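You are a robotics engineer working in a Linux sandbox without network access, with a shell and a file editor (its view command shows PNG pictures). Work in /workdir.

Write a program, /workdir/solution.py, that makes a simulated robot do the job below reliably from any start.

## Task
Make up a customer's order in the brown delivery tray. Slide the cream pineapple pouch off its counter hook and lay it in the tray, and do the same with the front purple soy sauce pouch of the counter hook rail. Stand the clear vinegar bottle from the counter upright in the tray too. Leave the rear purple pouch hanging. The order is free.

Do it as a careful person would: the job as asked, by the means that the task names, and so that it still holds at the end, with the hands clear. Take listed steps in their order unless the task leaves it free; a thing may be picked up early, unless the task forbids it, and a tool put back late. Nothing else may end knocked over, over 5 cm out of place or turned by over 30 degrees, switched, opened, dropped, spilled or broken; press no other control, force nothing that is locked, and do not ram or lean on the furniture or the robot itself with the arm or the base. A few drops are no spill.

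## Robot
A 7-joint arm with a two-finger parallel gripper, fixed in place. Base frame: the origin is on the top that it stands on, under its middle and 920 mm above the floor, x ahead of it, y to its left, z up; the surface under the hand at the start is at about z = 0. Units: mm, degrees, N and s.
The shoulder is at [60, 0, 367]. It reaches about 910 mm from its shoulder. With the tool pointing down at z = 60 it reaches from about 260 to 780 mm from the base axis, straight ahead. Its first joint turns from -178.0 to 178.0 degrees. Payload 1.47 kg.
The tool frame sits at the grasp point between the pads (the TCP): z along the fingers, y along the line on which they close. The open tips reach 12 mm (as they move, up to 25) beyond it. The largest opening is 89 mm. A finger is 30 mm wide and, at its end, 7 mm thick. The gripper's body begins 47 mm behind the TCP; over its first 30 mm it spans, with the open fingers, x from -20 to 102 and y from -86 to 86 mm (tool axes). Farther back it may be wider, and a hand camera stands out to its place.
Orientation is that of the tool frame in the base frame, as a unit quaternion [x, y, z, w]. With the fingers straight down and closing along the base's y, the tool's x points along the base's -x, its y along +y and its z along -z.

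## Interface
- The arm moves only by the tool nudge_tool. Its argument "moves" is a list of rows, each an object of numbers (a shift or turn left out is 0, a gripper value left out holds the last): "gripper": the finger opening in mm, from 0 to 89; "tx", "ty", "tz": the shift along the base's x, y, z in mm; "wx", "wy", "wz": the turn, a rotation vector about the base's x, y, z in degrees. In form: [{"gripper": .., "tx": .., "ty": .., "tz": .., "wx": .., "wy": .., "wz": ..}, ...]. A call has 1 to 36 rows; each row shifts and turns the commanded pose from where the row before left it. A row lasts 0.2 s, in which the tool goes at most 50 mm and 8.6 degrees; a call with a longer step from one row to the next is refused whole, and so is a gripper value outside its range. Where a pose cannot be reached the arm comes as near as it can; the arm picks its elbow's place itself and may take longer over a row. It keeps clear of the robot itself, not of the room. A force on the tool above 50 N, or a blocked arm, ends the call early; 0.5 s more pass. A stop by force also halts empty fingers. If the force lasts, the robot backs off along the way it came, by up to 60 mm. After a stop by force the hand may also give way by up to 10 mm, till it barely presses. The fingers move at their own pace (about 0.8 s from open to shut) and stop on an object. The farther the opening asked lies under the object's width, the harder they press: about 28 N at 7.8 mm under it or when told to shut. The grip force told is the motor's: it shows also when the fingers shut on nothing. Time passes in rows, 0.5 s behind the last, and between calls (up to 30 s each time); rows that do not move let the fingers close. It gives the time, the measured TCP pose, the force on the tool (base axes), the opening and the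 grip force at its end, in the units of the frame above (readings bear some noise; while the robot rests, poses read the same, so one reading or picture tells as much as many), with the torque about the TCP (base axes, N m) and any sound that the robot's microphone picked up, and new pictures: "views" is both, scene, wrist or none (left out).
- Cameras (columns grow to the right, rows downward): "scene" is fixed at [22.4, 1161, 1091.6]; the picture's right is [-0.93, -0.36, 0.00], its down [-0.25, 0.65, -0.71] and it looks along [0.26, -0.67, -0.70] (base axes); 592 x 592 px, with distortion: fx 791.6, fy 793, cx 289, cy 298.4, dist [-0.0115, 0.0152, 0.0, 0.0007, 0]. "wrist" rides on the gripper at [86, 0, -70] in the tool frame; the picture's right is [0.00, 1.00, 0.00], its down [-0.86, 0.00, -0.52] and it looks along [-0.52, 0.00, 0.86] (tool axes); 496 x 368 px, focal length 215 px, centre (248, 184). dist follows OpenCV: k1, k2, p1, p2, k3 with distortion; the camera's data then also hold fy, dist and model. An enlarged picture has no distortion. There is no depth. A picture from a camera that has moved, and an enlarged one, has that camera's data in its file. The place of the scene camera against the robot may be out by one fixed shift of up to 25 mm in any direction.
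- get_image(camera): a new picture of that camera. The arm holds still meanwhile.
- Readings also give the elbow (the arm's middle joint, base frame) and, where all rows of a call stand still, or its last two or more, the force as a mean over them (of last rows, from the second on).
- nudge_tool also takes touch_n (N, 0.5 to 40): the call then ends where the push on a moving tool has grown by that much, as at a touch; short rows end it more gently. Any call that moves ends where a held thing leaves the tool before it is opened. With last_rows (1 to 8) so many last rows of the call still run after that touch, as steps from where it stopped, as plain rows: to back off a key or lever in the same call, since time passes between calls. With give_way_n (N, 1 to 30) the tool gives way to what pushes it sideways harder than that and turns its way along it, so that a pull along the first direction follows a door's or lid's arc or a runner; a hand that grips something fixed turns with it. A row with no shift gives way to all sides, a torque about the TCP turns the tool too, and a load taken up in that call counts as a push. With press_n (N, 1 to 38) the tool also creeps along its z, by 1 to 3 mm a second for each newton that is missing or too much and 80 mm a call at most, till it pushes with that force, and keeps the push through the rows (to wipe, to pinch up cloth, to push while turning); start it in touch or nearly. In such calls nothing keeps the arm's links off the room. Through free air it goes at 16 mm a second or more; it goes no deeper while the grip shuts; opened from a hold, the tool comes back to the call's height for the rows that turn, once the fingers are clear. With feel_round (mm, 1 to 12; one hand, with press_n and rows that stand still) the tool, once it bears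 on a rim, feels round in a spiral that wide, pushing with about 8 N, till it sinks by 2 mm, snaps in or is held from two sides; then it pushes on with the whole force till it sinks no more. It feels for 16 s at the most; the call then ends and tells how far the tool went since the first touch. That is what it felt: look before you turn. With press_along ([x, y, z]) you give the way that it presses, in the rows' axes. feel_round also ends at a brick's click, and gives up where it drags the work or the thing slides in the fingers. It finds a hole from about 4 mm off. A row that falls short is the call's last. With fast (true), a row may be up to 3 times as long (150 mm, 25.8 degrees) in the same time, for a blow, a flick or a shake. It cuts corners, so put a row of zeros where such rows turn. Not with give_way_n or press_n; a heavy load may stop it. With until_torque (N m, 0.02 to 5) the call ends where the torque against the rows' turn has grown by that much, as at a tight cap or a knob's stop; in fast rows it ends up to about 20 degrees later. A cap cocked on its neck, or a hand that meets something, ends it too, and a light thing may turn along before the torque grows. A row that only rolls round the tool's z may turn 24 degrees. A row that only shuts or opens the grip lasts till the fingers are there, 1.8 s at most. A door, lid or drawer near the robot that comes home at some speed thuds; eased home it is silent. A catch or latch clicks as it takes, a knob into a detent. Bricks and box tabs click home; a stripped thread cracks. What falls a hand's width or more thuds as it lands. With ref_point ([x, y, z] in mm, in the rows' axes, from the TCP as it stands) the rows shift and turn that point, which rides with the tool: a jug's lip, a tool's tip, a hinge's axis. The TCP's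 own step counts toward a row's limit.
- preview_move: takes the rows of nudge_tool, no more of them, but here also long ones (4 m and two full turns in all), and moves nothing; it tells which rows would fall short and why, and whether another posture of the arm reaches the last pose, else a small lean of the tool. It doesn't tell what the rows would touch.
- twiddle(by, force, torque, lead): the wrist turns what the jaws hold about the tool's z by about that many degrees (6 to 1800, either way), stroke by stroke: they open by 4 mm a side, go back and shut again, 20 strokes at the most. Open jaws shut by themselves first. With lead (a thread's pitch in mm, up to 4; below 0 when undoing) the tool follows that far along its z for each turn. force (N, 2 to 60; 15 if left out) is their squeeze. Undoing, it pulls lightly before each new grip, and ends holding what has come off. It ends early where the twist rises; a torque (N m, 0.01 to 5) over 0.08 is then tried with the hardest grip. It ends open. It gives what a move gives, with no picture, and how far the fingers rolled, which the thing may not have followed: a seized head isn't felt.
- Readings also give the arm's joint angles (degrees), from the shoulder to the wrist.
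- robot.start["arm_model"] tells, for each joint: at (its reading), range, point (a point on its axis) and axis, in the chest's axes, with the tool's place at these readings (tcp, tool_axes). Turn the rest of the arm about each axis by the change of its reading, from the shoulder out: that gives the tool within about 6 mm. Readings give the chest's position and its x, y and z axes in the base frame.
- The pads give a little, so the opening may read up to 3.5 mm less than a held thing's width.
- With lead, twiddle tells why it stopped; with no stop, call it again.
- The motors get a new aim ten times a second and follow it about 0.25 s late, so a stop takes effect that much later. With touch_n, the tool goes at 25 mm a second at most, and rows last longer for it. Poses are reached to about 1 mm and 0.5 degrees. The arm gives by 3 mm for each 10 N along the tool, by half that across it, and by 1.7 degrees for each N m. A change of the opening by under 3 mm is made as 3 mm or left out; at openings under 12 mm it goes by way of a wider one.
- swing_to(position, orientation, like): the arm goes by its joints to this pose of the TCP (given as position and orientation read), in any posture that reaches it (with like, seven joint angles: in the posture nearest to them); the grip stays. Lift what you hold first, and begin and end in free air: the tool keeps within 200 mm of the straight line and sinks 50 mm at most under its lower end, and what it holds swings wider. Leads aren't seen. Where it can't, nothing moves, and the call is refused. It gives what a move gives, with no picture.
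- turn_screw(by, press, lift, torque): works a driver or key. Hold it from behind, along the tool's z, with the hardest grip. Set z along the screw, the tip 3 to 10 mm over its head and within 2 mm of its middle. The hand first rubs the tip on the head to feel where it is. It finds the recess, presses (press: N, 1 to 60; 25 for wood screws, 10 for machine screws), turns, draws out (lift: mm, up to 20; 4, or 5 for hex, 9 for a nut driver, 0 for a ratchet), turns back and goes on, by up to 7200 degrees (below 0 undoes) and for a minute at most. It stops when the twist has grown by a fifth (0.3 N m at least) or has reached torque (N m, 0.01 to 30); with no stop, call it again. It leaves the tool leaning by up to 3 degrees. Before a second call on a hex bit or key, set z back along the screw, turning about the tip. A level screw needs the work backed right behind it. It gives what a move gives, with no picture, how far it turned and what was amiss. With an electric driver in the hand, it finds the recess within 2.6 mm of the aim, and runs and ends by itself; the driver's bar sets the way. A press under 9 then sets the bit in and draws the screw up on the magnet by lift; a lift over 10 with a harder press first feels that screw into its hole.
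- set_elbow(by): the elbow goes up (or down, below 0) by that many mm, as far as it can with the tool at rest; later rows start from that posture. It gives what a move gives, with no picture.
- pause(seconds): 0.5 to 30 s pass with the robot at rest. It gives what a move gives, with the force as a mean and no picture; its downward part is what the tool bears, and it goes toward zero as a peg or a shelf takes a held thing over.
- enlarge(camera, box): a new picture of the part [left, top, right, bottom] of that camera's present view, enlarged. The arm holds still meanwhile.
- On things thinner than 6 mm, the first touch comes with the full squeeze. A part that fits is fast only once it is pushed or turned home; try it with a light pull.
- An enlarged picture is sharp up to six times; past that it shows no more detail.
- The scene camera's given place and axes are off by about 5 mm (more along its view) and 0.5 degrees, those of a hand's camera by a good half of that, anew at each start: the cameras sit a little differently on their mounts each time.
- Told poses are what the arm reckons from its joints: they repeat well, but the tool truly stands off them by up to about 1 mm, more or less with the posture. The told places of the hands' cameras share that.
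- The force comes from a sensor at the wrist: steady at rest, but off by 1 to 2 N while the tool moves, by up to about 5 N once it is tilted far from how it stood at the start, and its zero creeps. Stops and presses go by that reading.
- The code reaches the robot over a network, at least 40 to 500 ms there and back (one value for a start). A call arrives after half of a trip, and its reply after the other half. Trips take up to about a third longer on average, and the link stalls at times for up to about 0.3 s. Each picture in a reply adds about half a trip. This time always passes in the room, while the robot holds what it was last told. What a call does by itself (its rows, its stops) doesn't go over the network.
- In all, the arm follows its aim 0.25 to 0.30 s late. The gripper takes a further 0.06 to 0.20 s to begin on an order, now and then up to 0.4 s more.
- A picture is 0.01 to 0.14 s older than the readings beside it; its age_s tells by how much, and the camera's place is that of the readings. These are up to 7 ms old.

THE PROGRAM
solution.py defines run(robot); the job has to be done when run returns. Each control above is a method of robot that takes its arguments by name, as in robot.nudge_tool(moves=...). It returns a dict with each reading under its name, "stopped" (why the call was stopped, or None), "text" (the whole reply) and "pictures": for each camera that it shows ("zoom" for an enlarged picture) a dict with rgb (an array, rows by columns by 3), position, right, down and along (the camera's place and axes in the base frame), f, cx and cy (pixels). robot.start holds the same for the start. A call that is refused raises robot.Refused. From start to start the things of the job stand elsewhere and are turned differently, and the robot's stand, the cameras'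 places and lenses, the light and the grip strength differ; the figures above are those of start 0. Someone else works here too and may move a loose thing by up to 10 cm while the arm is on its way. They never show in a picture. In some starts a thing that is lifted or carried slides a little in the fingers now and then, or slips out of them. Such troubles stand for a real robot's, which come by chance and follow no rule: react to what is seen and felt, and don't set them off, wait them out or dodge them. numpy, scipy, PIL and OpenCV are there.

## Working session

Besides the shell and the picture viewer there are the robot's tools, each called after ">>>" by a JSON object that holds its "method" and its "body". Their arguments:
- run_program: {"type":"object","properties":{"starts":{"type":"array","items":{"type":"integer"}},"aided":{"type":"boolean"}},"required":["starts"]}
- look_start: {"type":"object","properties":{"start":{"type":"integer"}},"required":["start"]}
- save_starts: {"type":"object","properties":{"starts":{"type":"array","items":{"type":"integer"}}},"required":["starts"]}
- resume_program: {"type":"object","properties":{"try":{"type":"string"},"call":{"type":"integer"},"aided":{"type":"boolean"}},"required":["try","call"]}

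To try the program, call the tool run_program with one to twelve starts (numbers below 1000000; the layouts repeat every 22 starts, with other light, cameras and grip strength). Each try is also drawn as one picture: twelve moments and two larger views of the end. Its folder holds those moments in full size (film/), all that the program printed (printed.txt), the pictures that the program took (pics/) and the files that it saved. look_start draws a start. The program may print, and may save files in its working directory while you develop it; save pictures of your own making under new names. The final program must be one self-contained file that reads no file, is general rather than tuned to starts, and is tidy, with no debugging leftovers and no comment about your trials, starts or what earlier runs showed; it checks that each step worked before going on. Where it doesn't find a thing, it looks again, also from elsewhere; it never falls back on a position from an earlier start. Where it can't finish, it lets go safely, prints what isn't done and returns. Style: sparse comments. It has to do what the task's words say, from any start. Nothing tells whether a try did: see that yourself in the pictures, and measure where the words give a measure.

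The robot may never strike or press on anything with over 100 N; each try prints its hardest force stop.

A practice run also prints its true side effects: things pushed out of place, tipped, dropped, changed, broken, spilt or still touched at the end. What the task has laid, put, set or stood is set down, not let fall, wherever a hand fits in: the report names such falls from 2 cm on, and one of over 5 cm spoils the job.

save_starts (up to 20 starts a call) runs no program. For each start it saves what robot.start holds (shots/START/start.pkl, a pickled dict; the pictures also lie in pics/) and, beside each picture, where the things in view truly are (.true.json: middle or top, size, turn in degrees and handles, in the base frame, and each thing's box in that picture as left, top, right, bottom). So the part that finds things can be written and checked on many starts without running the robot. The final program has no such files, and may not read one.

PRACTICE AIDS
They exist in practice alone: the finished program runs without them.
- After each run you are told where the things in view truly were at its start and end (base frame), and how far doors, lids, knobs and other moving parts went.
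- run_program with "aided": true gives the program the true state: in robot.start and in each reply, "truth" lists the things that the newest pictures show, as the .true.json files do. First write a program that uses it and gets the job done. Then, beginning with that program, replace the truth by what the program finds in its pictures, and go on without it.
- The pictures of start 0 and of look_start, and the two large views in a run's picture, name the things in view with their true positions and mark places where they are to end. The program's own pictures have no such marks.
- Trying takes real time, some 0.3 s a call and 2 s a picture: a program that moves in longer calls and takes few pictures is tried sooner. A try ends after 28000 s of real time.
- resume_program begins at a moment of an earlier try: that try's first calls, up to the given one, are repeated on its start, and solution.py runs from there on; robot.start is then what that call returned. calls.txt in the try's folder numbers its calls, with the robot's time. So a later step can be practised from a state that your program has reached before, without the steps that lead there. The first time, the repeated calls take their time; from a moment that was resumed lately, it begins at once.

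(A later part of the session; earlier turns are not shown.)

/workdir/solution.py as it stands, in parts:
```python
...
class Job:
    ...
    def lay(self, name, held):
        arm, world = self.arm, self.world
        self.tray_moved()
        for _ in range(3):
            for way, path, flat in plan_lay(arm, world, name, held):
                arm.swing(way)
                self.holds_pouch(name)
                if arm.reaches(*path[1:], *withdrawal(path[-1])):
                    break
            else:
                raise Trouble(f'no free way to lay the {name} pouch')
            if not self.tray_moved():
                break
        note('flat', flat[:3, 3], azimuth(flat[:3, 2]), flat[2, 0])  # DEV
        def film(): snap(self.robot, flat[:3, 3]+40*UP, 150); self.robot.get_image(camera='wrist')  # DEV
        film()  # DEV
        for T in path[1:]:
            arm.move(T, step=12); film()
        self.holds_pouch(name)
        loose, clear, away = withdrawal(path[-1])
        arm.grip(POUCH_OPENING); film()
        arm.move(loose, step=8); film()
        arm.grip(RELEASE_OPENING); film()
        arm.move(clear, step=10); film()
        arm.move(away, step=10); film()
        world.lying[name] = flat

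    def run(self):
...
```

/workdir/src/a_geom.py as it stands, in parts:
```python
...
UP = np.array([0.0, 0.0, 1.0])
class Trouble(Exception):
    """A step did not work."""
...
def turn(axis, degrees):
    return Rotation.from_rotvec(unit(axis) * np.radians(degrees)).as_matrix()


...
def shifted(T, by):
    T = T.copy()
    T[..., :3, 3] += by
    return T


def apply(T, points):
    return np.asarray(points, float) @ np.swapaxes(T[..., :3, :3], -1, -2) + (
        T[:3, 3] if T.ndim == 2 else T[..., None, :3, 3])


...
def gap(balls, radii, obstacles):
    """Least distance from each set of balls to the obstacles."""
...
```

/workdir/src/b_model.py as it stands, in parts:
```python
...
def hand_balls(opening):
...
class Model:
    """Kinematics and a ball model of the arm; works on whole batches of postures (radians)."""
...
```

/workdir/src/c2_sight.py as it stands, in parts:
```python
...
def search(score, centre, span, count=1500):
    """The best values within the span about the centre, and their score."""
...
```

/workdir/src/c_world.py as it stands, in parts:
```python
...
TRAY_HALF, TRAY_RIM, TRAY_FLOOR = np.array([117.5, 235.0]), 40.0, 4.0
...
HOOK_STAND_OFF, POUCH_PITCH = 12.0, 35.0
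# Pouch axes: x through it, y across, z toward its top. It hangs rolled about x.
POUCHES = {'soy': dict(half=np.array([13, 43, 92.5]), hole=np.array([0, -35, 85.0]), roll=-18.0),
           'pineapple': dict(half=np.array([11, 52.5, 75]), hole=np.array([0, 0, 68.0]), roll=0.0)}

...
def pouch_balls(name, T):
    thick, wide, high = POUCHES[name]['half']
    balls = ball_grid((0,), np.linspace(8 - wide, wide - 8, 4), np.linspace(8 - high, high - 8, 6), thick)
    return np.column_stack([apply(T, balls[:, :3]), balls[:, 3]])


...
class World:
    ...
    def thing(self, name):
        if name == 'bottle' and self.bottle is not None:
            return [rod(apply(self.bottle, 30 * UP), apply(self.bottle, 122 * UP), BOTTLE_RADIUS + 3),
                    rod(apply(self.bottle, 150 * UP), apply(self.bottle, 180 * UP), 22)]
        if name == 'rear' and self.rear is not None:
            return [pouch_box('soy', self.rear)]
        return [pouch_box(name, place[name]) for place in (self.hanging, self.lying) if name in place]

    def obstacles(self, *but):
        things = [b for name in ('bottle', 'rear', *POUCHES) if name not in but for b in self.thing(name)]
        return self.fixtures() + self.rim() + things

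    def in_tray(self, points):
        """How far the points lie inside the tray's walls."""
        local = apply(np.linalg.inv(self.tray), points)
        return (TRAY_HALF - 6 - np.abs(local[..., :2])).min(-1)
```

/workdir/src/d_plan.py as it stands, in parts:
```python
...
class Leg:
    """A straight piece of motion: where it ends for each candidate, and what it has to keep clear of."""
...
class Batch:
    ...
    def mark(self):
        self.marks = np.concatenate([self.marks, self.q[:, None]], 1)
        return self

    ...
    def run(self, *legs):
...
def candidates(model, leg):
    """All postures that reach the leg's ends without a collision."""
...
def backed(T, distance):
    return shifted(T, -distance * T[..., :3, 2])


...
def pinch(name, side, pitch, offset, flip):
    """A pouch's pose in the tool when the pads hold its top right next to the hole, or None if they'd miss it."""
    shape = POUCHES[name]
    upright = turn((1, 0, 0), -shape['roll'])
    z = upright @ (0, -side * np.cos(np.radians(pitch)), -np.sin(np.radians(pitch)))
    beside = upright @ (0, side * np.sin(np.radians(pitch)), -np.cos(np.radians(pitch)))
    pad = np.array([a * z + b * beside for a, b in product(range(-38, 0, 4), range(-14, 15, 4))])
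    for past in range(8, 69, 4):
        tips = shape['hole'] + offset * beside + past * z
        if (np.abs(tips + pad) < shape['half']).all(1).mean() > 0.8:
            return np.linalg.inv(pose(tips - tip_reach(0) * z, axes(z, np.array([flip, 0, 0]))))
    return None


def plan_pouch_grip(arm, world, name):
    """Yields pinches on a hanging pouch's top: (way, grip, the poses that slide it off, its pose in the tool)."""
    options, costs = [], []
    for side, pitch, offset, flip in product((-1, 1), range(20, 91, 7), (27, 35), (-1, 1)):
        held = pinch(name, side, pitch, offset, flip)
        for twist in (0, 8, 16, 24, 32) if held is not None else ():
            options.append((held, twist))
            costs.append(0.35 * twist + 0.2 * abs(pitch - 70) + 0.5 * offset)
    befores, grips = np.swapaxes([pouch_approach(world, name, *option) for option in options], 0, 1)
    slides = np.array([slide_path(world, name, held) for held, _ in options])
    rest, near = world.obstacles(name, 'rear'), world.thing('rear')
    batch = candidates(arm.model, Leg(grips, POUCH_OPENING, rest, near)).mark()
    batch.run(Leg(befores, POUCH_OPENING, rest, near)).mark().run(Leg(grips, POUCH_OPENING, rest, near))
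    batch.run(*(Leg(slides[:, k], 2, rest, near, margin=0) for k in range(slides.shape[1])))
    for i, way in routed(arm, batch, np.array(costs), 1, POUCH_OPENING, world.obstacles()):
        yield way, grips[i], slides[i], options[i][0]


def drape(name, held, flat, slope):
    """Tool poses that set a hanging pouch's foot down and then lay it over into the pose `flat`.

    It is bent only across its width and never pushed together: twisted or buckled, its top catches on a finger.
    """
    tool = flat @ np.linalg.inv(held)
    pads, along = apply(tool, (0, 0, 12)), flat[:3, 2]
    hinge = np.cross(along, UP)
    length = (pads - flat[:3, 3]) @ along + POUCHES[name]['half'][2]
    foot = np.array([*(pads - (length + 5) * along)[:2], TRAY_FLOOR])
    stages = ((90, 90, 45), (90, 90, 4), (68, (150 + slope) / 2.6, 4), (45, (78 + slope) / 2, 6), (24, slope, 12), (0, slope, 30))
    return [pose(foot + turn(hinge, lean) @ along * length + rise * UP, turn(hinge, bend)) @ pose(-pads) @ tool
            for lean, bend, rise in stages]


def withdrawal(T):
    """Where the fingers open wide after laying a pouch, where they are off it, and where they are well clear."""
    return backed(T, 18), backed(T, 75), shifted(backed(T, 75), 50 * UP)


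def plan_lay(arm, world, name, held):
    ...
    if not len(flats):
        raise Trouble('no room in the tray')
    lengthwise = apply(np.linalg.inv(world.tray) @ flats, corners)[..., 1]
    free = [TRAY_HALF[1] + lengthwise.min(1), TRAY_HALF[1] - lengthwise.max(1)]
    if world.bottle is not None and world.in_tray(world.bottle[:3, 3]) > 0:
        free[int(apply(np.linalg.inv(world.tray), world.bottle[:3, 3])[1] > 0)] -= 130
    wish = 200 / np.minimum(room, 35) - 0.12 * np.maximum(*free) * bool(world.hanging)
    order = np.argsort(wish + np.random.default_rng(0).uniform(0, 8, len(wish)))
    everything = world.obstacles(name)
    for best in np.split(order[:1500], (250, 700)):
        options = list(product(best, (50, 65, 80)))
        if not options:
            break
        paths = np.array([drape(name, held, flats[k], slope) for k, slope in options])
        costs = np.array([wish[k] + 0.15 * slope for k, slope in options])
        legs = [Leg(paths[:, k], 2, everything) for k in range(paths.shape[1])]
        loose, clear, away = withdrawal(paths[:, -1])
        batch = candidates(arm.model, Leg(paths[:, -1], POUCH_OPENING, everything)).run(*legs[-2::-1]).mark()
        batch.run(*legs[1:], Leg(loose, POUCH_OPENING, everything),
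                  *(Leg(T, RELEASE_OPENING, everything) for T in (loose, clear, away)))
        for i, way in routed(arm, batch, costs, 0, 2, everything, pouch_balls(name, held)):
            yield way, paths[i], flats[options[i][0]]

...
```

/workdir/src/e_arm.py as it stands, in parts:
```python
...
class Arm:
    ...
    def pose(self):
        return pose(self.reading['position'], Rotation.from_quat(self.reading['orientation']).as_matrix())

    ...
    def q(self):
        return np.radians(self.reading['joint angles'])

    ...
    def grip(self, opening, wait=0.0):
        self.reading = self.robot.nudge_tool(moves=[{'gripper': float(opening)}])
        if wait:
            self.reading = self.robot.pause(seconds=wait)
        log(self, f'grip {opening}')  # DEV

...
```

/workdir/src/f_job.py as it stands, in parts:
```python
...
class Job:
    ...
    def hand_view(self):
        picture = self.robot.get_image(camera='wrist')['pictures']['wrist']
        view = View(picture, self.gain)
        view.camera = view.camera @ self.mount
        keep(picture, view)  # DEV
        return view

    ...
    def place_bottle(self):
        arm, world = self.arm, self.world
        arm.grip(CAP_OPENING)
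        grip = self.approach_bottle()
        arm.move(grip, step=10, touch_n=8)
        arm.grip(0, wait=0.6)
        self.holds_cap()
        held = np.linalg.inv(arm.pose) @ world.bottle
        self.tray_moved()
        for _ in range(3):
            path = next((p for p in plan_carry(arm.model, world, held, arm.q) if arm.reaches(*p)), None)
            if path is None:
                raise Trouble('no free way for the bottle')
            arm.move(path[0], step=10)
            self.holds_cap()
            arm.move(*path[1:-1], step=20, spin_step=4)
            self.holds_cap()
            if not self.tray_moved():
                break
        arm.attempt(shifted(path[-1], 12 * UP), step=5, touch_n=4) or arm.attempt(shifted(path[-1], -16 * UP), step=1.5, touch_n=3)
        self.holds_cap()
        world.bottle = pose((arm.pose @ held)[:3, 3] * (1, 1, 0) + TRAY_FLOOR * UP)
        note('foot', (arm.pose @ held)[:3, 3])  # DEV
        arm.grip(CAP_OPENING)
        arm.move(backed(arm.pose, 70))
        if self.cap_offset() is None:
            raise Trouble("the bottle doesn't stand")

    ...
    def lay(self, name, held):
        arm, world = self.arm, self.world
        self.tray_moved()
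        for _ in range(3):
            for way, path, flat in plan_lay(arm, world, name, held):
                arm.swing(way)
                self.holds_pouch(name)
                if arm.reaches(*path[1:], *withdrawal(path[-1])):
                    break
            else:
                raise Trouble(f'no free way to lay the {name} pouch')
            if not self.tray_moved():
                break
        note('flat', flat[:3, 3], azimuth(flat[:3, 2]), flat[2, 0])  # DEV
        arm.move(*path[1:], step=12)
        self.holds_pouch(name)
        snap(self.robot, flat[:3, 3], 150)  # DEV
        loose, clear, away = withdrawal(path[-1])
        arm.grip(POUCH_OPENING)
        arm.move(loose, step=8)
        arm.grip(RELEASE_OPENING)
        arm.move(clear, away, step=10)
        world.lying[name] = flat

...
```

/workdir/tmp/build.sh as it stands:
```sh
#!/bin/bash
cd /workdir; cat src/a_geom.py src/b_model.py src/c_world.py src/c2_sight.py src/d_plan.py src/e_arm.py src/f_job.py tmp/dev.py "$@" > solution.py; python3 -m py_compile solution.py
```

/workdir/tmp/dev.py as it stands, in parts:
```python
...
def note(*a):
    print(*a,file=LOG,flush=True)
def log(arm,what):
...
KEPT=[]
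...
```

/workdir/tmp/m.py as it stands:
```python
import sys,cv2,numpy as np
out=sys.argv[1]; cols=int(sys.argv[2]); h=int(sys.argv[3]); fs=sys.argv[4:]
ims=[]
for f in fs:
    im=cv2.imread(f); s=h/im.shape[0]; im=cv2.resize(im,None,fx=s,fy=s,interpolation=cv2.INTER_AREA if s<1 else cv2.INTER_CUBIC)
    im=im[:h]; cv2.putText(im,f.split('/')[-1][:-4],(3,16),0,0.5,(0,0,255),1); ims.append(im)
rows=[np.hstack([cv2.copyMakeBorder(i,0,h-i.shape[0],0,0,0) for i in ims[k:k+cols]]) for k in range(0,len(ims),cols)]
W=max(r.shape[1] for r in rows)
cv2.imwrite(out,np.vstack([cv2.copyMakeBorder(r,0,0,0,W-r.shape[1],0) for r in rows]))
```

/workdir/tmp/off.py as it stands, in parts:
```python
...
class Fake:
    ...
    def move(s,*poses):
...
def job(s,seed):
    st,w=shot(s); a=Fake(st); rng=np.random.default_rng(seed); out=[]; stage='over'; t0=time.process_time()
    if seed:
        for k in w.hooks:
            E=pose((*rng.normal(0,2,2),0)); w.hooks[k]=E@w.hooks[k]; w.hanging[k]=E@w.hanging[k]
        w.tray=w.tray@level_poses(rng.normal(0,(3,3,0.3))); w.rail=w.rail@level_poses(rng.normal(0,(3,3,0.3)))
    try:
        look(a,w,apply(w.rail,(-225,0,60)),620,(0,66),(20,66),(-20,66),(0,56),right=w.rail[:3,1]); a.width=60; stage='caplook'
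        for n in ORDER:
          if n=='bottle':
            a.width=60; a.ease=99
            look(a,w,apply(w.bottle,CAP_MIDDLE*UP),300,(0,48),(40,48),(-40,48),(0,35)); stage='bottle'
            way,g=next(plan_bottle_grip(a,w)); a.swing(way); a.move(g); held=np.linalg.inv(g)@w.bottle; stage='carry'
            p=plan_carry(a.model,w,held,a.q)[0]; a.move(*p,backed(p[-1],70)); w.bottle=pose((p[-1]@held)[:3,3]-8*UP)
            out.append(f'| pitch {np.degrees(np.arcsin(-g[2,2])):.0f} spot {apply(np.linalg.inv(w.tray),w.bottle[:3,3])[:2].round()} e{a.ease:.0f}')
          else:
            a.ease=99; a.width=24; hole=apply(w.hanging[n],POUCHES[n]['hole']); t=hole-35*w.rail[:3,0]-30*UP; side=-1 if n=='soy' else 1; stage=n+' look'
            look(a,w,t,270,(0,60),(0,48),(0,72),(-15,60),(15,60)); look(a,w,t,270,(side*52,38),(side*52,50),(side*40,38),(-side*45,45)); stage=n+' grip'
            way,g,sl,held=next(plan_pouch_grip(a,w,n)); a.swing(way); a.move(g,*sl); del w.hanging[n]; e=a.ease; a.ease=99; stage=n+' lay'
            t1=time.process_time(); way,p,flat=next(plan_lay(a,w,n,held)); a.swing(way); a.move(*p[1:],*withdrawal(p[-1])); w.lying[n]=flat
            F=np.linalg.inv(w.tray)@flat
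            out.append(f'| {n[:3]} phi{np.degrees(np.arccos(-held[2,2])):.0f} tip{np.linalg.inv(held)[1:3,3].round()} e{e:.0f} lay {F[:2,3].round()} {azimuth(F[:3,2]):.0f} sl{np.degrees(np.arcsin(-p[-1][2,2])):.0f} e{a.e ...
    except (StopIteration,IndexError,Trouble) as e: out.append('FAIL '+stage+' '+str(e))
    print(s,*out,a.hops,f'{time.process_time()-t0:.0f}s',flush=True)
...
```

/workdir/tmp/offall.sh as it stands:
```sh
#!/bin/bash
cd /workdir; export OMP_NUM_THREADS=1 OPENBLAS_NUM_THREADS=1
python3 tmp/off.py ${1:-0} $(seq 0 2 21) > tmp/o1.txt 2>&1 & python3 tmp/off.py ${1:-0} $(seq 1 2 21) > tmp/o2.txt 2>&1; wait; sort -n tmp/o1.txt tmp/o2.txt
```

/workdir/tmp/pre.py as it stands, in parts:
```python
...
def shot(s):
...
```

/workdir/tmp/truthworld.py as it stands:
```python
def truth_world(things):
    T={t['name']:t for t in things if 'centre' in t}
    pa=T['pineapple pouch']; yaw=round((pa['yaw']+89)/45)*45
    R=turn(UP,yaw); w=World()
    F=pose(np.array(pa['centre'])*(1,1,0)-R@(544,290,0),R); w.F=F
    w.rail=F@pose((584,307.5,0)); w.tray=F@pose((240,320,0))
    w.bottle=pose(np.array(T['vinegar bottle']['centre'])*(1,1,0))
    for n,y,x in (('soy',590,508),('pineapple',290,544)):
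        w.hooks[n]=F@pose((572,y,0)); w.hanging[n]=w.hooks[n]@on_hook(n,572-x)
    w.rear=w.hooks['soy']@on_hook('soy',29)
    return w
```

```bash
cd /workdir && python3 - <<'E'
s=open('src/d_plan.py').read()
a=s.index("def drape("); b=s.index("def withdrawal(")
s=s[:a]+'''def drape(name, held, flat, slope, roll):
    """Tool poses that set a hanging pouch's foot down and then lay it over into the pose `flat`.

    Its top flap ends at `slope`, with the hand's side raised by `roll`. The pouch is bent only across its width
    and never pushed together: twisted or buckled, the flap can catch on a finger.
    """
    tool = flat @ np.linalg.inv(held)
    pads, along = apply(tool, (0, 0, 12)), flat[:3, 2]
    hinge = np.cross(along, UP)
    body = POUCHES[name]['half'][2] + POUCHES[name]['fold']
    foot = flat[:3, 3] * (1, 1, 0) + TRAY_FLOOR * UP - (POUCHES[name]['half'][2] + 8) * along
    fold = foot + body * along + POUCHES[name]['half'][0] * UP
    raised = -np.sign(tool[:3, 2] @ hinge) * hinge
    poses = []
    for lean, bend, rise, pull, share in ((90, 90, 45, 0, 0), (90, 90, 5, 0, 0), (68, 60 + slope / 3, 4, 0, 0),
                                          (45, 30 + slope / 1.5, 5, 2, 0), (24, slope, 7, 4, 0.5), (0, slope, 14, 8, 1)):
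        at = foot + turn(hinge, lean) @ along * body + (rise + 0.8 * roll * share) * UP + pull * along
        poses.append(pose(at, turn(np.cross(raised, UP), roll * share) @ turn(hinge, bend)) @ pose(-fold) @ tool)
    return poses


'''+s[b:]
s=s.replace("    pads, along = apply(tool, (0, 0, 12)), flat[:3, 2]\n    hinge = np.cross(along, UP)\n    body","    along = flat[:3, 2]\n    hinge = np.cross(along, UP)\n    body")
s=s.replace("    fold = foot + body * along + POUCHES[name]['half'][0] * UP\n","    fold = apply(flat, POUCHES[name]['fold'] * UP)\n")
s=s.replace("""    for side, pitch, offset, flip in product((-1, 1), range(20, 91, 7), (27, 35), (-1, 1)):
        held = pinch(name, side, pitch, offset, flip)""","""    for side, pitch, offset, flip in product((-1, 1), range(20, 126, 7), (27, 33), (-1, 1)):
        held = pinch(name, side, pitch, offset, flip)""")
s=s.replace("costs.append(0.35 * twist + 0.2 * abs(pitch - 70) + 0.5 * offset)","costs.append(0.35 * twist + 0.5 * max(askew(held), 20) + 0.5 * offset)")
s=s.replace('''def plan_pouch_grip(''','''def askew(held):
    """Degrees between the fingers and the length of the pouch that they hold."""
    return np.degrees(np.arccos(min(1, -held[2, 2])))


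def plan_pouch_grip(''')
s=s.replace("""        options = list(product(best, (50, 65, 80)))""","""        options = list(product(best, shapes))""")
s=s.replace("""        paths = np.array([drape(name, held, flats[k], slope) for k, slope in options])
        costs = np.array([wish[k] + 0.15 * slope for k, slope in options])""","""        paths = np.array([drape(name, held, flats[k], *shape) for k, shape in options])
        costs = np.array([wish[k] + 0.15 * slope + 0.8 * roll for k, (slope, roll) in options])""")
s=s.replace("""    everything = world.obstacles(name)
    for best""","""    everything = world.obstacles(name)
    shapes = ((55, 0), (70, 0), (88, 0)) if askew(held) < 50 else ((88, 0), (88, 12), (88, 22))
    for best""")
open('src/d_plan.py','w').write(s)
s=open('src/c_world.py').read()
s=s.replace("hole=np.array([0, -35, 85.0]), roll=-18.0)","hole=np.array([0, -35, 85.0]), fold=37.0, roll=-18.0)").replace("hole=np.array([0, 0, 68.0]), roll=0.0)","hole=np.array([0, 0, 68.0]), fold=30.0, roll=0.0)")
s=s.replace("# Pouch axes: x through it, y across, z toward its top. It hangs rolled about x.","# Pouch axes: x through it, y across, z toward its top, a thin flap from z = fold on. It hangs rolled about x.")
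open('src/c_world.py','w').write(s)
s=open('tmp/off.py').read()
s=s.replace("sl{np.degrees(np.arcsin(-p[-1][2,2])):.0f}","sl{np.degrees(np.arcsin(-p[-1][2,2])):.0f} b{np.degrees(np.arcsin((p[-1]@held)[2,2])):.0f} r{np.degrees(np.arcsin(abs((p[-1]@held)[2,1]))):.0f} z{p[-1][2,3]:.0f}").replace(" tip{np.linalg.inv(held)[1:3,3].round()}","")
open('tmp/off.py','w').write(s)
E
tmp/offall.sh 0 | cut -c1-220
```

```text
0 | pitch 30 spot [-55. 172.] e16 | soy phi39 e25 lay [   0. -165.] -0 sl51 b88 r0 z66 e24 0.7s | pin phi14 e31 lay [ 0. 15.] 90 sl66 b70 r0 z52 e31 1.2s 14 5s
<string>:21: RuntimeWarning: invalid value encountered in divide
1 | pitch 60 spot [-55. 172.] e22 | soy phi39 e27 lay [30. 15.] -90 sl51 b88 r0 z66 e13 0.8s | pin phi0 e27 lay [  15. -150.] 0 sl70 b70 r0 z51 e5 0.2s 12 4s
2 | pitch 90 spot [-55. 172.] e29 FAIL soy lay  6 4s
3 | pitch 90 spot [-55. 172.] e18 | soy phi39 e27 lay [30. 15.] -90 sl51 b88 r0 z66 e13 0.8s | pin phi0 e27 lay [  15. -150.] 0 sl70 b70 r0 z51 e5 0.3s 12 5s
4 | pitch 60 spot [ -55. -172.] e24 | soy phi18 e28 lay [  30. -105.] -75 sl63 b70 r0 z63 e32 1.3s | pin phi0 e27 lay [ 15. 105.] -90 sl70 b70 r0 z51 e21 1.3s 13 6s
5 | pitch 60 spot [-55. 172.] e19 | soy phi39 e27 lay [30. 15.] -90 sl51 b88 r0 z66 e13 0.8s | pin phi0 e27 lay [  15. -150.] 0 sl70 b70 r0 z51 e5 0.3s 12 4s
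6 | pitch 90 spot [-55. 172.] e27 FAIL soy lay  6 5s
7 | pitch 90 spot [-55. 172.] e23 FAIL soy lay  6 5s
8 | pitch 90 spot [-55. 172.] e17 | soy phi39 e27 lay [30. 15.] -90 sl51 b88 r0 z66 e13 0.9s | pin phi0 e27 lay [  15. -150.] 0 sl70 b70 r0 z51 e5 0.3s 12 5s
9 | pitch 90 spot [-55. 172.] e20 FAIL soy lay  6 4s
10 | pitch 30 spot [-55. 172.] e22 | soy phi39 e25 lay [   0. -165.] -0 sl51 b88 r0 z66 e24 0.8s | pin phi14 e31 lay [ 0. 15.] 90 sl66 b70 r0 z52 e31 1.4s 14 6s
11 | pitch 75 spot [-55. 172.] e25 FAIL soy lay  7 4s
12 | pitch 90 spot [-55. 172.] e28 FAIL soy lay  6 5s
13 | pitch 90 spot [-55. 172.] e11 | soy phi32 e24 lay [ 45. 105.] -90 sl58 b88 r0 z64 e13 1.0s | pin phi14 e29 lay [  30. -105.] -90 sl66 b70 r0 z50 e15 1.2s 13 6s
14 | pitch 90 spot [-55. 172.] e27 FAIL soy lay  6 5s
15 | pitch 90 spot [-55. 172.] e23 FAIL soy lay  6 5s
16 | pitch 60 spot [-55. 172.] e18 | soy phi39 e25 lay [   0. -165.] -0 sl51 b88 r0 z66 e24 0.7s | pin phi14 e31 lay [ 0. 15.] 90 sl66 b70 r0 z52 e31 1.3s 14 5s
17 | pitch 30 spot [-55. 172.] e25 FAIL soy lay  8 4s
18 | pitch 60 spot [-55. 172.] e23 FAIL soy lay  6 4s
19 | pitch 15 spot [-55. 172.] e27 | soy phi39 e25 lay [   0. -165.] -0 sl51 b88 r0 z66 e24 0.8s | pin phi14 e31 lay [ 0. 15.] 90 sl66 b70 r0 z52 e31 1.3s 14 5s
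20 | pitch 90 spot [-55. 172.] e16 | soy phi32 e24 lay [ 45. 105.] -90 sl58 b88 r0 z64 e13 0.9s | pin phi14 e29 lay [  30. -105.] -90 sl66 b70 r0 z50 e15 1.1s 13 5s
21 | pitch 90 spot [-55. 172.] e28 FAIL soy lay  6 4s
```

```bash
cd /workdir && python3 - <<'E'
s=open('src/d_plan.py').read()
s=s.replace("    raised = -np.sign(tool[:3, 2] @ hinge) * hinge\n","    raising = -roll if tool[:3, 2] @ hinge > 0 else roll\n")
s=s.replace("turn(np.cross(raised, UP), roll * share)","turn(along, -raising * share)")
open('src/d_plan.py','w').write(s)
E
cat > tmp/dbg.py <<'E'
exec(open('tmp/pre.py').read())
st,w=shot(2); model=Model(st); name='soy'; del w.hanging['soy']
for bottle in (None,(-55,172),(-55,-172),(55,-172),(55,172)):
  w.bottle=None if bottle is None else w.tray@pose((*bottle,4))
  for pitch,flip in product((34,41),(-1,1)):
    held=pinch('soy',-1,pitch,27,flip); half=POUCHES[name]['half']
    corners = np.array([(0, y * half[1], z * half[2]) for y, z in product((-1, 1), repeat=2)])
    turns = [turn(UP, yaw) @ turn((0, 1, 0), 90 * face) for yaw, face in product(range(0, 360, 15), (-1, 1))]
    flats = w.tray @ np.array([pose((x, y, TRAY_FLOOR + half[0]), R) for x, y, R in product(range(-45, 46, 45), range(-165, 166, 30), turns)])
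    o=pouch_balls(name,np.eye(4))
    room=np.minimum(w.in_tray(apply(flats, corners)).min(1),gap(apply(flats,o[:,:3]),o[:,3],w.thing('bottle'))); flats=flats[room>10]
    ev=w.obstacles(name); out=[]
    for shape in ((88,0),(88,12),(88,22),(70,22)):
        paths=np.array([drape(name,held,f,*shape) for f in flats]); legs=[Leg(paths[:,k],2,ev) for k in range(6)]
        hand=hand_balls(24); free=(gap(apply(paths[:,-1],hand[:,:3]),hand[:,3],ev)>4).sum()
        b=candidates(model,Leg(paths[:,-1],24,ev)); n=[free,len(set(b.index))]
        b.run(*legs[-2::-1]).mark(); n.append(len(set(b.index)))
        loose,clear,away=withdrawal(paths[:,-1]); b.run(*legs[1:],Leg(loose,24,ev),*(Leg(T,56,ev) for T in (loose,clear,away))); n.append(len(set(b.index)))
        out.append((round(np.degrees(np.arcsin(-paths[0,-1][2,2]))),round(paths[0,-1][2,3]),[int(x) for x in n]))
    print(bottle,pitch,flip,len(flats),out)
E
python3 tmp/dbg.py
```

```text
None 34 -1 416 [(16, 38, [0, 0, 0, 0]), (28, 55, [0, 0, 0, 0]), (38, 68, [156, 117, 59, 56]), (37, 67, [136, 97, 55, 53])]
None 34 1 416 [(16, 38, [0, 0, 0, 0]), (28, 55, [416, 243, 115, 85]), (38, 68, [416, 266, 120, 102]), (37, 67, [416, 254, 49, 43])]
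None 41 -1 416 [(23, 37, [0, 0, 0, 0]), (35, 53, [0, 0, 0, 0]), (45, 66, [260, 185, 88, 84]), (43, 65, [228, 165, 78, 74])]
None 41 1 416 [(23, 37, [84, 54, 10, 4]), (35, 53, [416, 255, 124, 106]), (45, 66, [416, 273, 134, 128]), (43, 65, [416, 262, 63, 53])]
(-55, 172) 34 -1 304 [(16, 38, [0, 0, 0, 0]), (28, 55, [0, 0, 0, 0]), (38, 68, [106, 70, 28, 25]), (37, 67, [92, 59, 24, 23])]
(-55, 172) 34 1 304 [(16, 38, [0, 0, 0, 0]), (28, 55, [266, 149, 45, 24]), (38, 68, [273, 181, 47, 34]), (37, 67, [272, 175, 17, 12])]
(-55, 172) 41 -1 304 [(23, 37, [0, 0, 0, 0]), (35, 53, [0, 0, 0, 0]), (45, 66, [175, 120, 41, 38]), (43, 65, [149, 106, 34, 32])]
(-55, 172) 41 1 304 [(23, 37, [46, 24, 3, 1]), (35, 53, [267, 163, 53, 41]), (45, 66, [276, 185, 60, 53]), (43, 65, [276, 183, 28, 20])]
(-55, -172) 34 -1 304 [(16, 38, [0, 0, 0, 0]), (28, 55, [0, 0, 0, 0]), (38, 68, [107, 68, 16, 16]), (37, 67, [92, 54, 12, 12])]
(-55, -172) 34 1 304 [(16, 38, [0, 0, 0, 0]), (28, 55, [263, 141, 58, 50]), (38, 68, [272, 152, 65, 61]), (37, 67, [272, 136, 26, 24])]
(-55, -172) 41 -1 304 [(23, 37, [0, 0, 0, 0]), (35, 53, [0, 0, 0, 0]), (45, 66, [175, 114, 37, 37]), (43, 65, [149, 99, 35, 34])]
(-55, -172) 41 1 304 [(23, 37, [45, 15, 3, 1]), (35, 53, [266, 149, 70, 61]), (45, 66, [276, 165, 71, 68]), (43, 65, [276, 152, 31, 28])]
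(55, -172) 34 -1 304 [(16, 38, [0, 0, 0, 0]), (28, 55, [0, 0, 0, 0]), (38, 68, [106, 67, 17, 16]), (37, 67, [92, 54, 15, 15])]
(55, -172) 34 1 304 [(16, 38, [0, 0, 0, 0]), (28, 55, [266, 142, 68, 62]), (38, 68, [273, 154, 76, 73]), (37, 67, [272, 137, 32, 31])]
(55, -172) 41 -1 304 [(23, 37, [0, 0, 0, 0]), (35, 53, [0, 0, 0, 0]), (45, 66, [175, 116, 41, 40]), (43, 65, [149, 100, 39, 39])]
(55, -172) 41 1 304 [(23, 37, [46, 14, 4, 0]), (35, 53, [267, 147, 83, 77]), (45, 66, [276, 167, 88, 87]), (43, 65, [276, 153, 41, 38])]
(55, 172) 34 -1 304 [(16, 38, [0, 0, 0, 0]), (28, 55, [0, 0, 0, 0]), (38, 68, [107, 79, 33, 30]), (37, 67, [92, 68, 28, 27])]
(55, 172) 34 1 304 [(16, 38, [0, 0, 0, 0]), (28, 55, [263, 161, 62, 39]), (38, 68, [272, 188, 69, 55]), (37, 67, [272, 188, 24, 21])]
(55, 172) 41 -1 304 [(23, 37, [0, 0, 0, 0]), (35, 53, [0, 0, 0, 0]), (45, 66, [175, 129, 48, 45]), (43, 65, [149, 114, 41, 40])]
(55, 172) 41 1 304 [(23, 37, [45, 26, 3, 1]), (35, 53, [266, 169, 73, 60]), (45, 66, [276, 191, 86, 80]), (43, 65, [276, 194, 37, 32])]
```

```bash
cd /workdir && sed -i 's/0.5 \* max(askew(held), 20) + 0.5 \* offset)/0.5 * max(askew(held), 20) + 0.5 * offset - 6 * held[0, 2])/' src/d_plan.py && tmp/offall.sh 0 | cut -c1-220
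```

```text
0 | pitch 30 spot [-55. 172.] e16 | soy phi39 e27 lay [45. 60.] -90 sl51 b88 r0 z66 e16 0.7s | pin phi0 e27 lay [   0. -120.] -15 sl70 b70 r0 z51 e13 0.6s 13 4s
1 | pitch 60 spot [-55. 172.] e22 | soy phi39 e27 lay [30. 15.] -90 sl51 b88 r0 z66 e13 0.7s | pin phi0 e27 lay [  15. -150.] 0 sl70 b70 r0 z51 e5 0.2s 12 4s
2 | pitch 90 spot [-55. 172.] e29 FAIL soy lay  6 3s
3 | pitch 90 spot [-55. 172.] e18 | soy phi39 e27 lay [30. 15.] -90 sl51 b88 r0 z66 e13 0.7s | pin phi0 e27 lay [  15. -150.] 0 sl70 b70 r0 z51 e5 0.2s 12 4s
4 | pitch 60 spot [ -55. -172.] e24 | soy phi18 e28 lay [  0. -60.] 0 sl72 b88 r0 z66 e14 1.0s | pin phi14 e27 lay [ 0. 90.] 0 sl66 b70 r0 z50 e18 1.0s 12 5s
5 | pitch 60 spot [-55. 172.] e19 | soy phi39 e27 lay [30. 15.] -90 sl51 b88 r0 z66 e13 0.7s | pin phi0 e27 lay [  15. -150.] 0 sl70 b70 r0 z51 e5 0.2s 12 4s
6 | pitch 90 spot [-55. 172.] e27 FAIL soy lay  6 4s
7 | pitch 90 spot [-55. 172.] e23 FAIL soy lay  6 4s
8 | pitch 90 spot [-55. 172.] e17 | soy phi39 e27 lay [30. 15.] -90 sl51 b88 r0 z66 e13 0.7s | pin phi0 e27 lay [  15. -150.] 0 sl70 b70 r0 z51 e5 0.2s 12 5s
9 | pitch 90 spot [-55. 172.] e20 FAIL soy lay  6 3s
10 | pitch 30 spot [-55. 172.] e22 | soy phi39 e26 lay [45. 60.] -90 sl51 b88 r0 z66 e16 0.7s | pin phi0 e27 lay [   0. -120.] -15 sl70 b70 r0 z51 e13 0.6s 13 4s
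11 | pitch 75 spot [-55. 172.] e25 FAIL soy lay  7 3s
12 | pitch 90 spot [-55. 172.] e28 FAIL soy lay  6 4s
13 | pitch 90 spot [-55. 172.] e11 | soy phi32 e24 lay [ 45. 105.] -90 sl58 b88 r0 z64 e13 0.8s | pin phi0 e25 lay [  -0. -105.] -60 sl55 b55 r0 z47 e18 0.9s 12 5s
14 | pitch 90 spot [-55. 172.] e27 FAIL soy lay  6 4s
15 | pitch 90 spot [-55. 172.] e23 FAIL soy lay  6 4s
16 | pitch 60 spot [-55. 172.] e18 | soy phi39 e26 lay [45. 60.] -90 sl51 b88 r0 z66 e16 0.7s | pin phi0 e27 lay [   0. -120.] -15 sl70 b70 r0 z51 e13 0.6s 13 4s
17 | pitch 30 spot [-55. 172.] e25 FAIL soy lay  8 3s
18 | pitch 60 spot [-55. 172.] e23 FAIL soy lay  6 3s
19 | pitch 15 spot [-55. 172.] e27 | soy phi39 e26 lay [45. 60.] -90 sl51 b88 r0 z66 e16 0.7s | pin phi0 e27 lay [   0. -120.] -15 sl70 b70 r0 z51 e13 0.6s 13 4s
20 | pitch 90 spot [-55. 172.] e16 | soy phi32 e24 lay [ 45. 105.] -90 sl58 b88 r0 z64 e13 0.8s | pin phi0 e25 lay [  -0. -105.] -60 sl70 b70 r0 z51 e15 0.8s 12 5s
21 | pitch 90 spot [-55. 172.] e28 FAIL soy lay  6 4s
```

```bash
cd /workdir && cat > tmp/dbg.py <<'E'
exec(open('tmp/off.py').read().split("if __name__")[0])
_routed=routed
def routed(arm,batch,costs,mark,*a,**k):
    print('routed',len(batch.q),len(set(batch.index)),len(costs)); yield from _routed(arm,batch,costs,mark,*a,**k)
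_pl=plan_lay
def plan_lay(arm,w,n,held):
    print(n,askew(held),held[:3,2].round(2)); yield from _pl(arm,w,n,held)
job(2,0)
E
python3 tmp/dbg.py
```

```text
routed 87 39 72
routed 112 43 72
routed 390 142 288
routed 82 33 90
routed 90 42 72
routed 194 92 490
soy 46.000000000000014 [ 0.7  0.  -0.7]
routed 0 0 750
routed 0 0 1350
routed 0 0 1920
2 | pitch 90 spot [-55. 172.] e29 FAIL soy lay  6 4s
```

```bash
cd /workdir && python3 - <<'E'
s=open('src/d_plan.py').read()
s=s.replace("""    shapes = ((55, 0), (70, 0), (88, 0)) if askew(held) < 50 else ((88, 0), (88, 12), (88, 22))
""","")
s=s.replace("product(best, shapes)","product(best, ((55, 0), (70, 0), (88, 0), (88, 12), (88, 22)))")
s=s.replace("""        if (np.abs(tips + pad) < shape['half']).all(1).mean() > 0.8:
""","""        if (tips + pad)[:, 2].min() < shape['fold'] - 3:
            break
        if (np.abs(tips + pad) < shape['half']).all(1).mean() > 0.8:
""")
s=s.replace("when the pads hold its top right next to the hole","when the pads hold its flap right next to the hole")
open('src/d_plan.py','w').write(s)
E
tmp/offall.sh 0 | cut -c1-220; python3 - <<'E'
exec(open('/workdir/tmp/pre.py').read())
for n in POUCHES:
  print(n,[(side,pitch,off,round(apply(np.linalg.inv(h),[(x,0,25) for x in (-15,15)])[:,2].min())) for side,pitch,off in product((-1,1),range(20,126,7),(27,33)) for h in [pinch(n,side,pitch,off,1)] if h is not None])
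E
```

```text
0 | pitch 30 spot [-55. 172.] e16 | soy phi39 e27 lay [45. 60.] -90 sl51 b88 r0 z66 e16 1.4s | pin phi0 e27 lay [   0. -120.] -15 sl70 b70 r0 z51 e13 0.9s 13 5s
1 | pitch 60 spot [-55. 172.] e22 | soy phi39 e27 lay [30. 15.] -90 sl51 b88 r0 z66 e13 1.4s | pin phi0 e27 lay [  15. -150.] 0 sl70 b70 r0 z51 e5 0.3s 12 5s
2 | pitch 90 spot [-55. 172.] e29 | soy phi74 e21 lay [ 0. 90.] 15 sl28 b78 r12 z55 e11 0.9s | pin phi21 e26 lay [  0. -75.] 60 sl61 b70 r0 z53 e26 1.7s 14 6s
3 | pitch 90 spot [-55. 172.] e18 | soy phi39 e27 lay [30. 15.] -90 sl51 b88 r0 z66 e13 1.3s | pin phi0 e27 lay [  15. -150.] 0 sl70 b70 r0 z51 e5 0.3s 12 5s
4 | pitch 60 spot [ -55. -172.] e24 | soy phi18 e28 lay [  0. -60.] 0 sl72 b88 r0 z66 e14 2.0s | pin phi14 e27 lay [ 0. 90.] 0 sl66 b70 r0 z50 e18 1.5s 12 6s
5 | pitch 60 spot [-55. 172.] e19 | soy phi39 e27 lay [30. 15.] -90 sl51 b88 r0 z66 e13 1.4s | pin phi0 e27 lay [  15. -150.] 0 sl70 b70 r0 z51 e5 0.3s 12 5s
6 | pitch 90 spot [-55. 172.] e27 | soy phi74 e21 lay [ 0. 90.] 15 sl28 b78 r12 z55 e11 0.9s | pin phi21 e26 lay [  0. -75.] 60 sl61 b70 r0 z53 e26 1.7s 14 6s
7 | pitch 90 spot [-55. 172.] e23 | soy phi74 e21 lay [ 0. 90.] 15 sl28 b78 r12 z55 e11 0.9s | pin phi21 e26 lay [  0. -75.] 60 sl61 b70 r0 z53 e26 1.7s 14 6s
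8 | pitch 90 spot [-55. 172.] e17 | soy phi39 e27 lay [30. 15.] -90 sl51 b88 r0 z66 e13 1.3s | pin phi0 e27 lay [  15. -150.] 0 sl70 b70 r0 z51 e5 0.3s 12 5s
9 | pitch 90 spot [-55. 172.] e20 | soy phi74 e21 lay [ 0. 90.] 15 sl28 b78 r12 z55 e11 0.9s | pin phi21 e26 lay [  0. -75.] 60 sl61 b70 r0 z53 e26 1.7s 14 5s
10 | pitch 30 spot [-55. 172.] e22 | soy phi39 e26 lay [45. 60.] -90 sl51 b88 r0 z66 e16 1.3s | pin phi0 e27 lay [   0. -120.] -15 sl70 b70 r0 z51 e13 0.9s 13 5s
11 | pitch 75 spot [-55. 172.] e25 | soy phi74 e21 lay [ 0. 90.] 15 sl28 b78 r12 z55 e11 0.8s | pin phi21 e26 lay [  0. -75.] 60 sl61 b70 r0 z53 e26 1.6s 15 5s
12 | pitch 90 spot [-55. 172.] e28 | soy phi74 e21 lay [ 0. 90.] 15 sl28 b78 r12 z55 e11 0.7s | pin phi21 e26 lay [  0. -75.] 60 sl61 b70 r0 z53 e26 1.7s 13 6s
13 | pitch 90 spot [-55. 172.] e11 | soy phi32 e24 lay [ 45. 105.] -90 sl58 b88 r0 z64 e13 1.4s | pin phi0 e25 lay [  -0. -105.] -60 sl55 b55 r0 z47 e18 1.2s 12 5s
14 | pitch 90 spot [-55. 172.] e27 | soy phi74 e21 lay [ 0. 90.] 15 sl28 b78 r12 z55 e11 0.9s | pin phi21 e26 lay [  0. -75.] 60 sl61 b70 r0 z53 e26 1.7s 14 6s
15 | pitch 90 spot [-55. 172.] e23 | soy phi74 e21 lay [ 0. 90.] 15 sl28 b78 r12 z55 e11 0.8s | pin phi21 e26 lay [  0. -75.] 60 sl61 b70 r0 z53 e26 1.7s 14 6s
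16 | pitch 60 spot [-55. 172.] e18 | soy phi39 e26 lay [45. 60.] -90 sl51 b88 r0 z66 e16 1.3s | pin phi0 e27 lay [   0. -120.] -15 sl70 b70 r0 z51 e13 0.9s 13 5s
17 | pitch 30 spot [-55. 172.] e25 | soy phi74 e21 lay [ 0. 90.] 15 sl28 b78 r12 z55 e11 0.9s | pin phi21 e26 lay [  0. -75.] 60 sl61 b70 r0 z53 e26 1.7s 16 5s
18 | pitch 60 spot [-55. 172.] e23 | soy phi74 e21 lay [ 0. 90.] 15 sl28 b78 r12 z55 e11 0.8s | pin phi21 e26 lay [  0. -75.] 60 sl61 b70 r0 z53 e26 1.7s 14 5s
19 | pitch 15 spot [-55. 172.] e27 | soy phi39 e26 lay [45. 60.] -90 sl51 b88 r0 z66 e16 1.3s | pin phi0 e27 lay [   0. -120.] -15 sl70 b70 r0 z51 e13 0.9s 13 5s
20 | pitch 90 spot [-55. 172.] e16 | soy phi32 e24 lay [ 45. 105.] -90 sl58 b88 r0 z64 e13 1.4s | pin phi0 e25 lay [  -0. -105.] -60 sl70 b70 r0 z51 e15 1.2s 12 6s
21 | pitch 90 spot [-55. 172.] e28 | soy phi74 e21 lay [ 0. 90.] 15 sl28 b78 r12 z55 e11 0.9s | pin phi21 e26 lay [  0. -75.] 60 sl61 b70 r0 z53 e26 1.7s 14 6s
soy [(-1, 20, 27, 42), (-1, 20, 33, 36), (-1, 27, 27, 39), (-1, 34, 27, 36), (1, 20, 27, 47), (1, 20, 33, 42), (1, 27, 27, 50), (1, 27, 33, 45), (1, 34, 27, 53), (1, 34, 33, 49), (1, 41, 27, 57), (1, 41, 33, 53), (1, 48, 27, 53), (1, 48, 33, 55), (1, 55, 27, 54), (1, 55, 33, 56), (1, 62, 27, 58), (1, 62, 33, 57), (1, 69, 27, 55), (1, 69, 33, 55), (1, 76, 27, 58), (1, 76, 33, 58), (1, 83, 27, 56), (1, 83, 33, 57), (1, 90, 27, 54), (1, 90, 33, 56), (1, 97, 27, 54), (1, 97, 33, 56), (1, 104, 27, 54), (1, 104, 33, 54), (1, 111, 27, 55), (1, 111, 33, 56), (1, 118, 27, 58), (1, 118, 33, 59), (1, 125, 27, 58), (1, 125, 33, 58)]
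pineapple [(-1, 20, 27, 26), (-1, 27, 27, 27), (-1, 34, 27, 29), (-1, 41, 27, 31), (-1, 41, 33, 27), (-1, 48, 27, 34), (-1, 48, 33, 30), (-1, 55, 27, 37), (-1, 55, 33, 34), (-1, 62, 27, 38), (-1, 62, 33, 38), (-1, 69, 27, 38), (-1, 69, 33, 36), (-1, 76, 27, 38), (-1, 76, 33, 37), (-1, 83, 27, 39), (-1, 83, 33, 38), (-1, 90, 27, 40), (-1, 90, 33, 40), (-1, 97, 27, 38), (-1, 97, 33, 38), (-1, 104, 27, 36), (-1, 104, 33, 37), (-1, 111, 27, 39), (-1, 111, 33, 37), (-1, 118, 27, 38), (-1, 125, 27, 36), (1, 20, 27, 26), (1, 27, 27, 27), (1, 34, 27, 29), (1, 41, 27, 31), (1, 41, 33, 27), (1, 48, 27, 34), (1, 48, 33, 30), (1, 55, 27, 37), (1, 55, 33, 34), (1, 62, 27, 38), (1, 62, 33, 38), (1, 69, 27, 38), (1, 69, 33, 36), (1, 76, 27, 38), (1, 76, 33, 37), (1, 83, 27, 39), (1, 83, 33, 38), (1, 90, 27, 40), (1, 90, 33, 40), (1, 97, 27, 38), (1, 97, 33, 38), (1, 104, 27, 36), (1, 104, 33, 37), (1, 111, 27, 39), (1, 111, 33, 37), (1, 118, 27, 38), (1, 125, 27, 36)]
```

```bash
cd /workdir && cat > tmp/x_stuck.py <<'E'
def run(robot):
    arm=Arm(robot); T=arm.pose
    def test(label):
        arm.move(backed(T,45),step=10); robot.enlarge(camera='wrist',box=[110,70,386,346]); log(arm,'film '+label); arm.move(T,step=10)
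    def about(axis,deg): return pose(T[:3,3],turn(axis,deg)@T[:3,:3])
    test('none')
    arm.move(about(T[:3,2],25),about(T[:3,2],-25),T); test('roll')
    arm.move(shifted(T,20*T[:3,0]+10*UP),shifted(T,-20*T[:3,0]+10*UP),T); test('side')
    arm.grip(0); arm.grip(56); test('regrip')
    y=T[:3,1]*(1,1,0)
    arm.move(shifted(T,20*y),shifted(T,-20*y),T); test('along')
    arm.move(backed(T,-18),step=5,touch_n=8); arm.move(T); test('down')
E
tmp/build.sh tmp/x_stuck.py
```

```text
(no output)
```

>>> {"method": "resume_program", "body": {"try": "015_start13", "call": 90}}

```text
start 13: the program ran to its end; ended at 178 s after 25 calls; force stops 0; side effects: none; picture: runs/024_start13/film.png
truly, at the start (base frame, mm): soy sauce pouch middle [781.0, 63.0, 194.0], turned -134.0 degrees; delivery tray top [396.0, 57.0, 4.0], turned -45.0 degrees; pineapple pouch middle [590.0, -179.0, 216.0], turned -134.0 degrees; vinegar bottle middle [221.0, -407.0, 94.0], turned -12.0 degrees; third counter hook middle [549.0, -139.0, 294.0], turned -135.0 degrees; bottle cap middle [221.0, -407.0, 183.0], turned -12.0 degrees
truly, at the end (base frame, mm): soy sauce pouch middle [451.0, 126.0, 13.0]; delivery tray top [396.0, 57.0, 4.0], turned -45.0 degrees; pineapple pouch middle [325.0, 26.0, 11.0]; vinegar bottle middle [475.0, 215.0, 98.0], turned 78.0 degrees; delivery tray middle [396.0, 57.0, 20.0], turned -45.0 degrees; peanut bag middle [141.0, -141.0, 10.0], turned -137.0 degrees; bottle cap middle [475.0, 215.0, 187.0], turned 78.0 degrees; spare hook middle [114.0, -221.0, 9.0], turned -9.0 degrees; coconut milk pouch middle [619.0, 301.0, 9.0], turned -129.0 degrees; third counter hook middle [548.0, -139.0, 295.0], turned -135.0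 degrees; spare hook middle [55.0, -293.0, 9.0], turned -5.0 degrees
```

```bash
cd /workdir && python3 tmp/m.py tmp/v.png 6 250 $(ls runs/024_start13/pics/*zoom.png)
```

```text
(no output)
```

View /workdir/tmp/v.png

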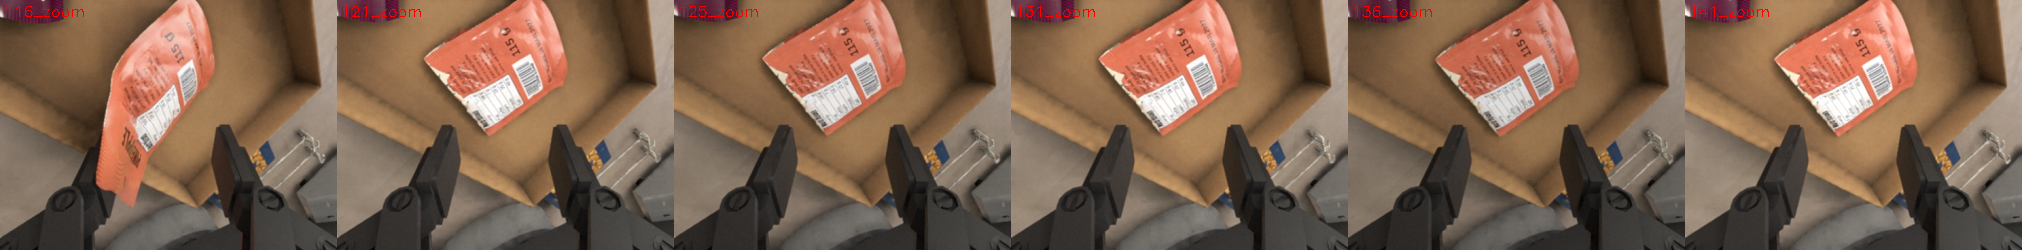

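```bash
cd /workdir && python3 - <<'E'
s=open('src/f_job.py').read()
s=s.replace("""        arm.move(clear, away, step=10)
""","""        arm.move(clear, step=10)
        self.hand_view(); FLATS.append((len(KEPT)-1,name,flat,world.tray)); pickle.dump(FLATS,open('flats.pkl','wb'))  # DEV
        arm.move(away, step=10)
""")
s=s.replace("""            raise Trouble("the bottle doesn't stand")""","""            note("the bottle doesn't stand")""")
open('src/f_job.py','w').write(s)
E
echo "FLATS=[]" >> tmp/dev.py; tmp/build.sh
cat > tmp/sum.py <<'E'
import sys,glob,re
for d in sorted(glob.glob(f'/workdir/runs/{sys.argv[1]}_start*'),key=lambda d:int(d.split('start')[1])):
    L=open(d+'/log.txt').read().split('\n'); out=[]
    for l in L:
        if re.search(r'TROUBLE|MOVED|REFUSED|PREVIEW|stand|True|CLING|RETRY|LOST',l): out.append(l.strip()[:170])
        elif re.search(r'\] \S',l.split(' q[')[-1]) and ' q[' in l: out.append(re.sub(r' q\[.*?\]','',l.strip())[:200])
    W=[float(m.group(1)) for l in L for m in [re.search(r' w([\d.]+)/(\d+)',l)] if m and int(m.group(2))>8]
    W=[w for i,w in enumerate(W) if i==0 or abs(w-W[i-1])>0.35]
    print(d.split('/')[-1],'w',W,*['\n     '+o for o in out if 'touch' not in o or len(sys.argv)>2], open(d+'/printed.txt').read().strip())
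E
```

```text
(no output)
```

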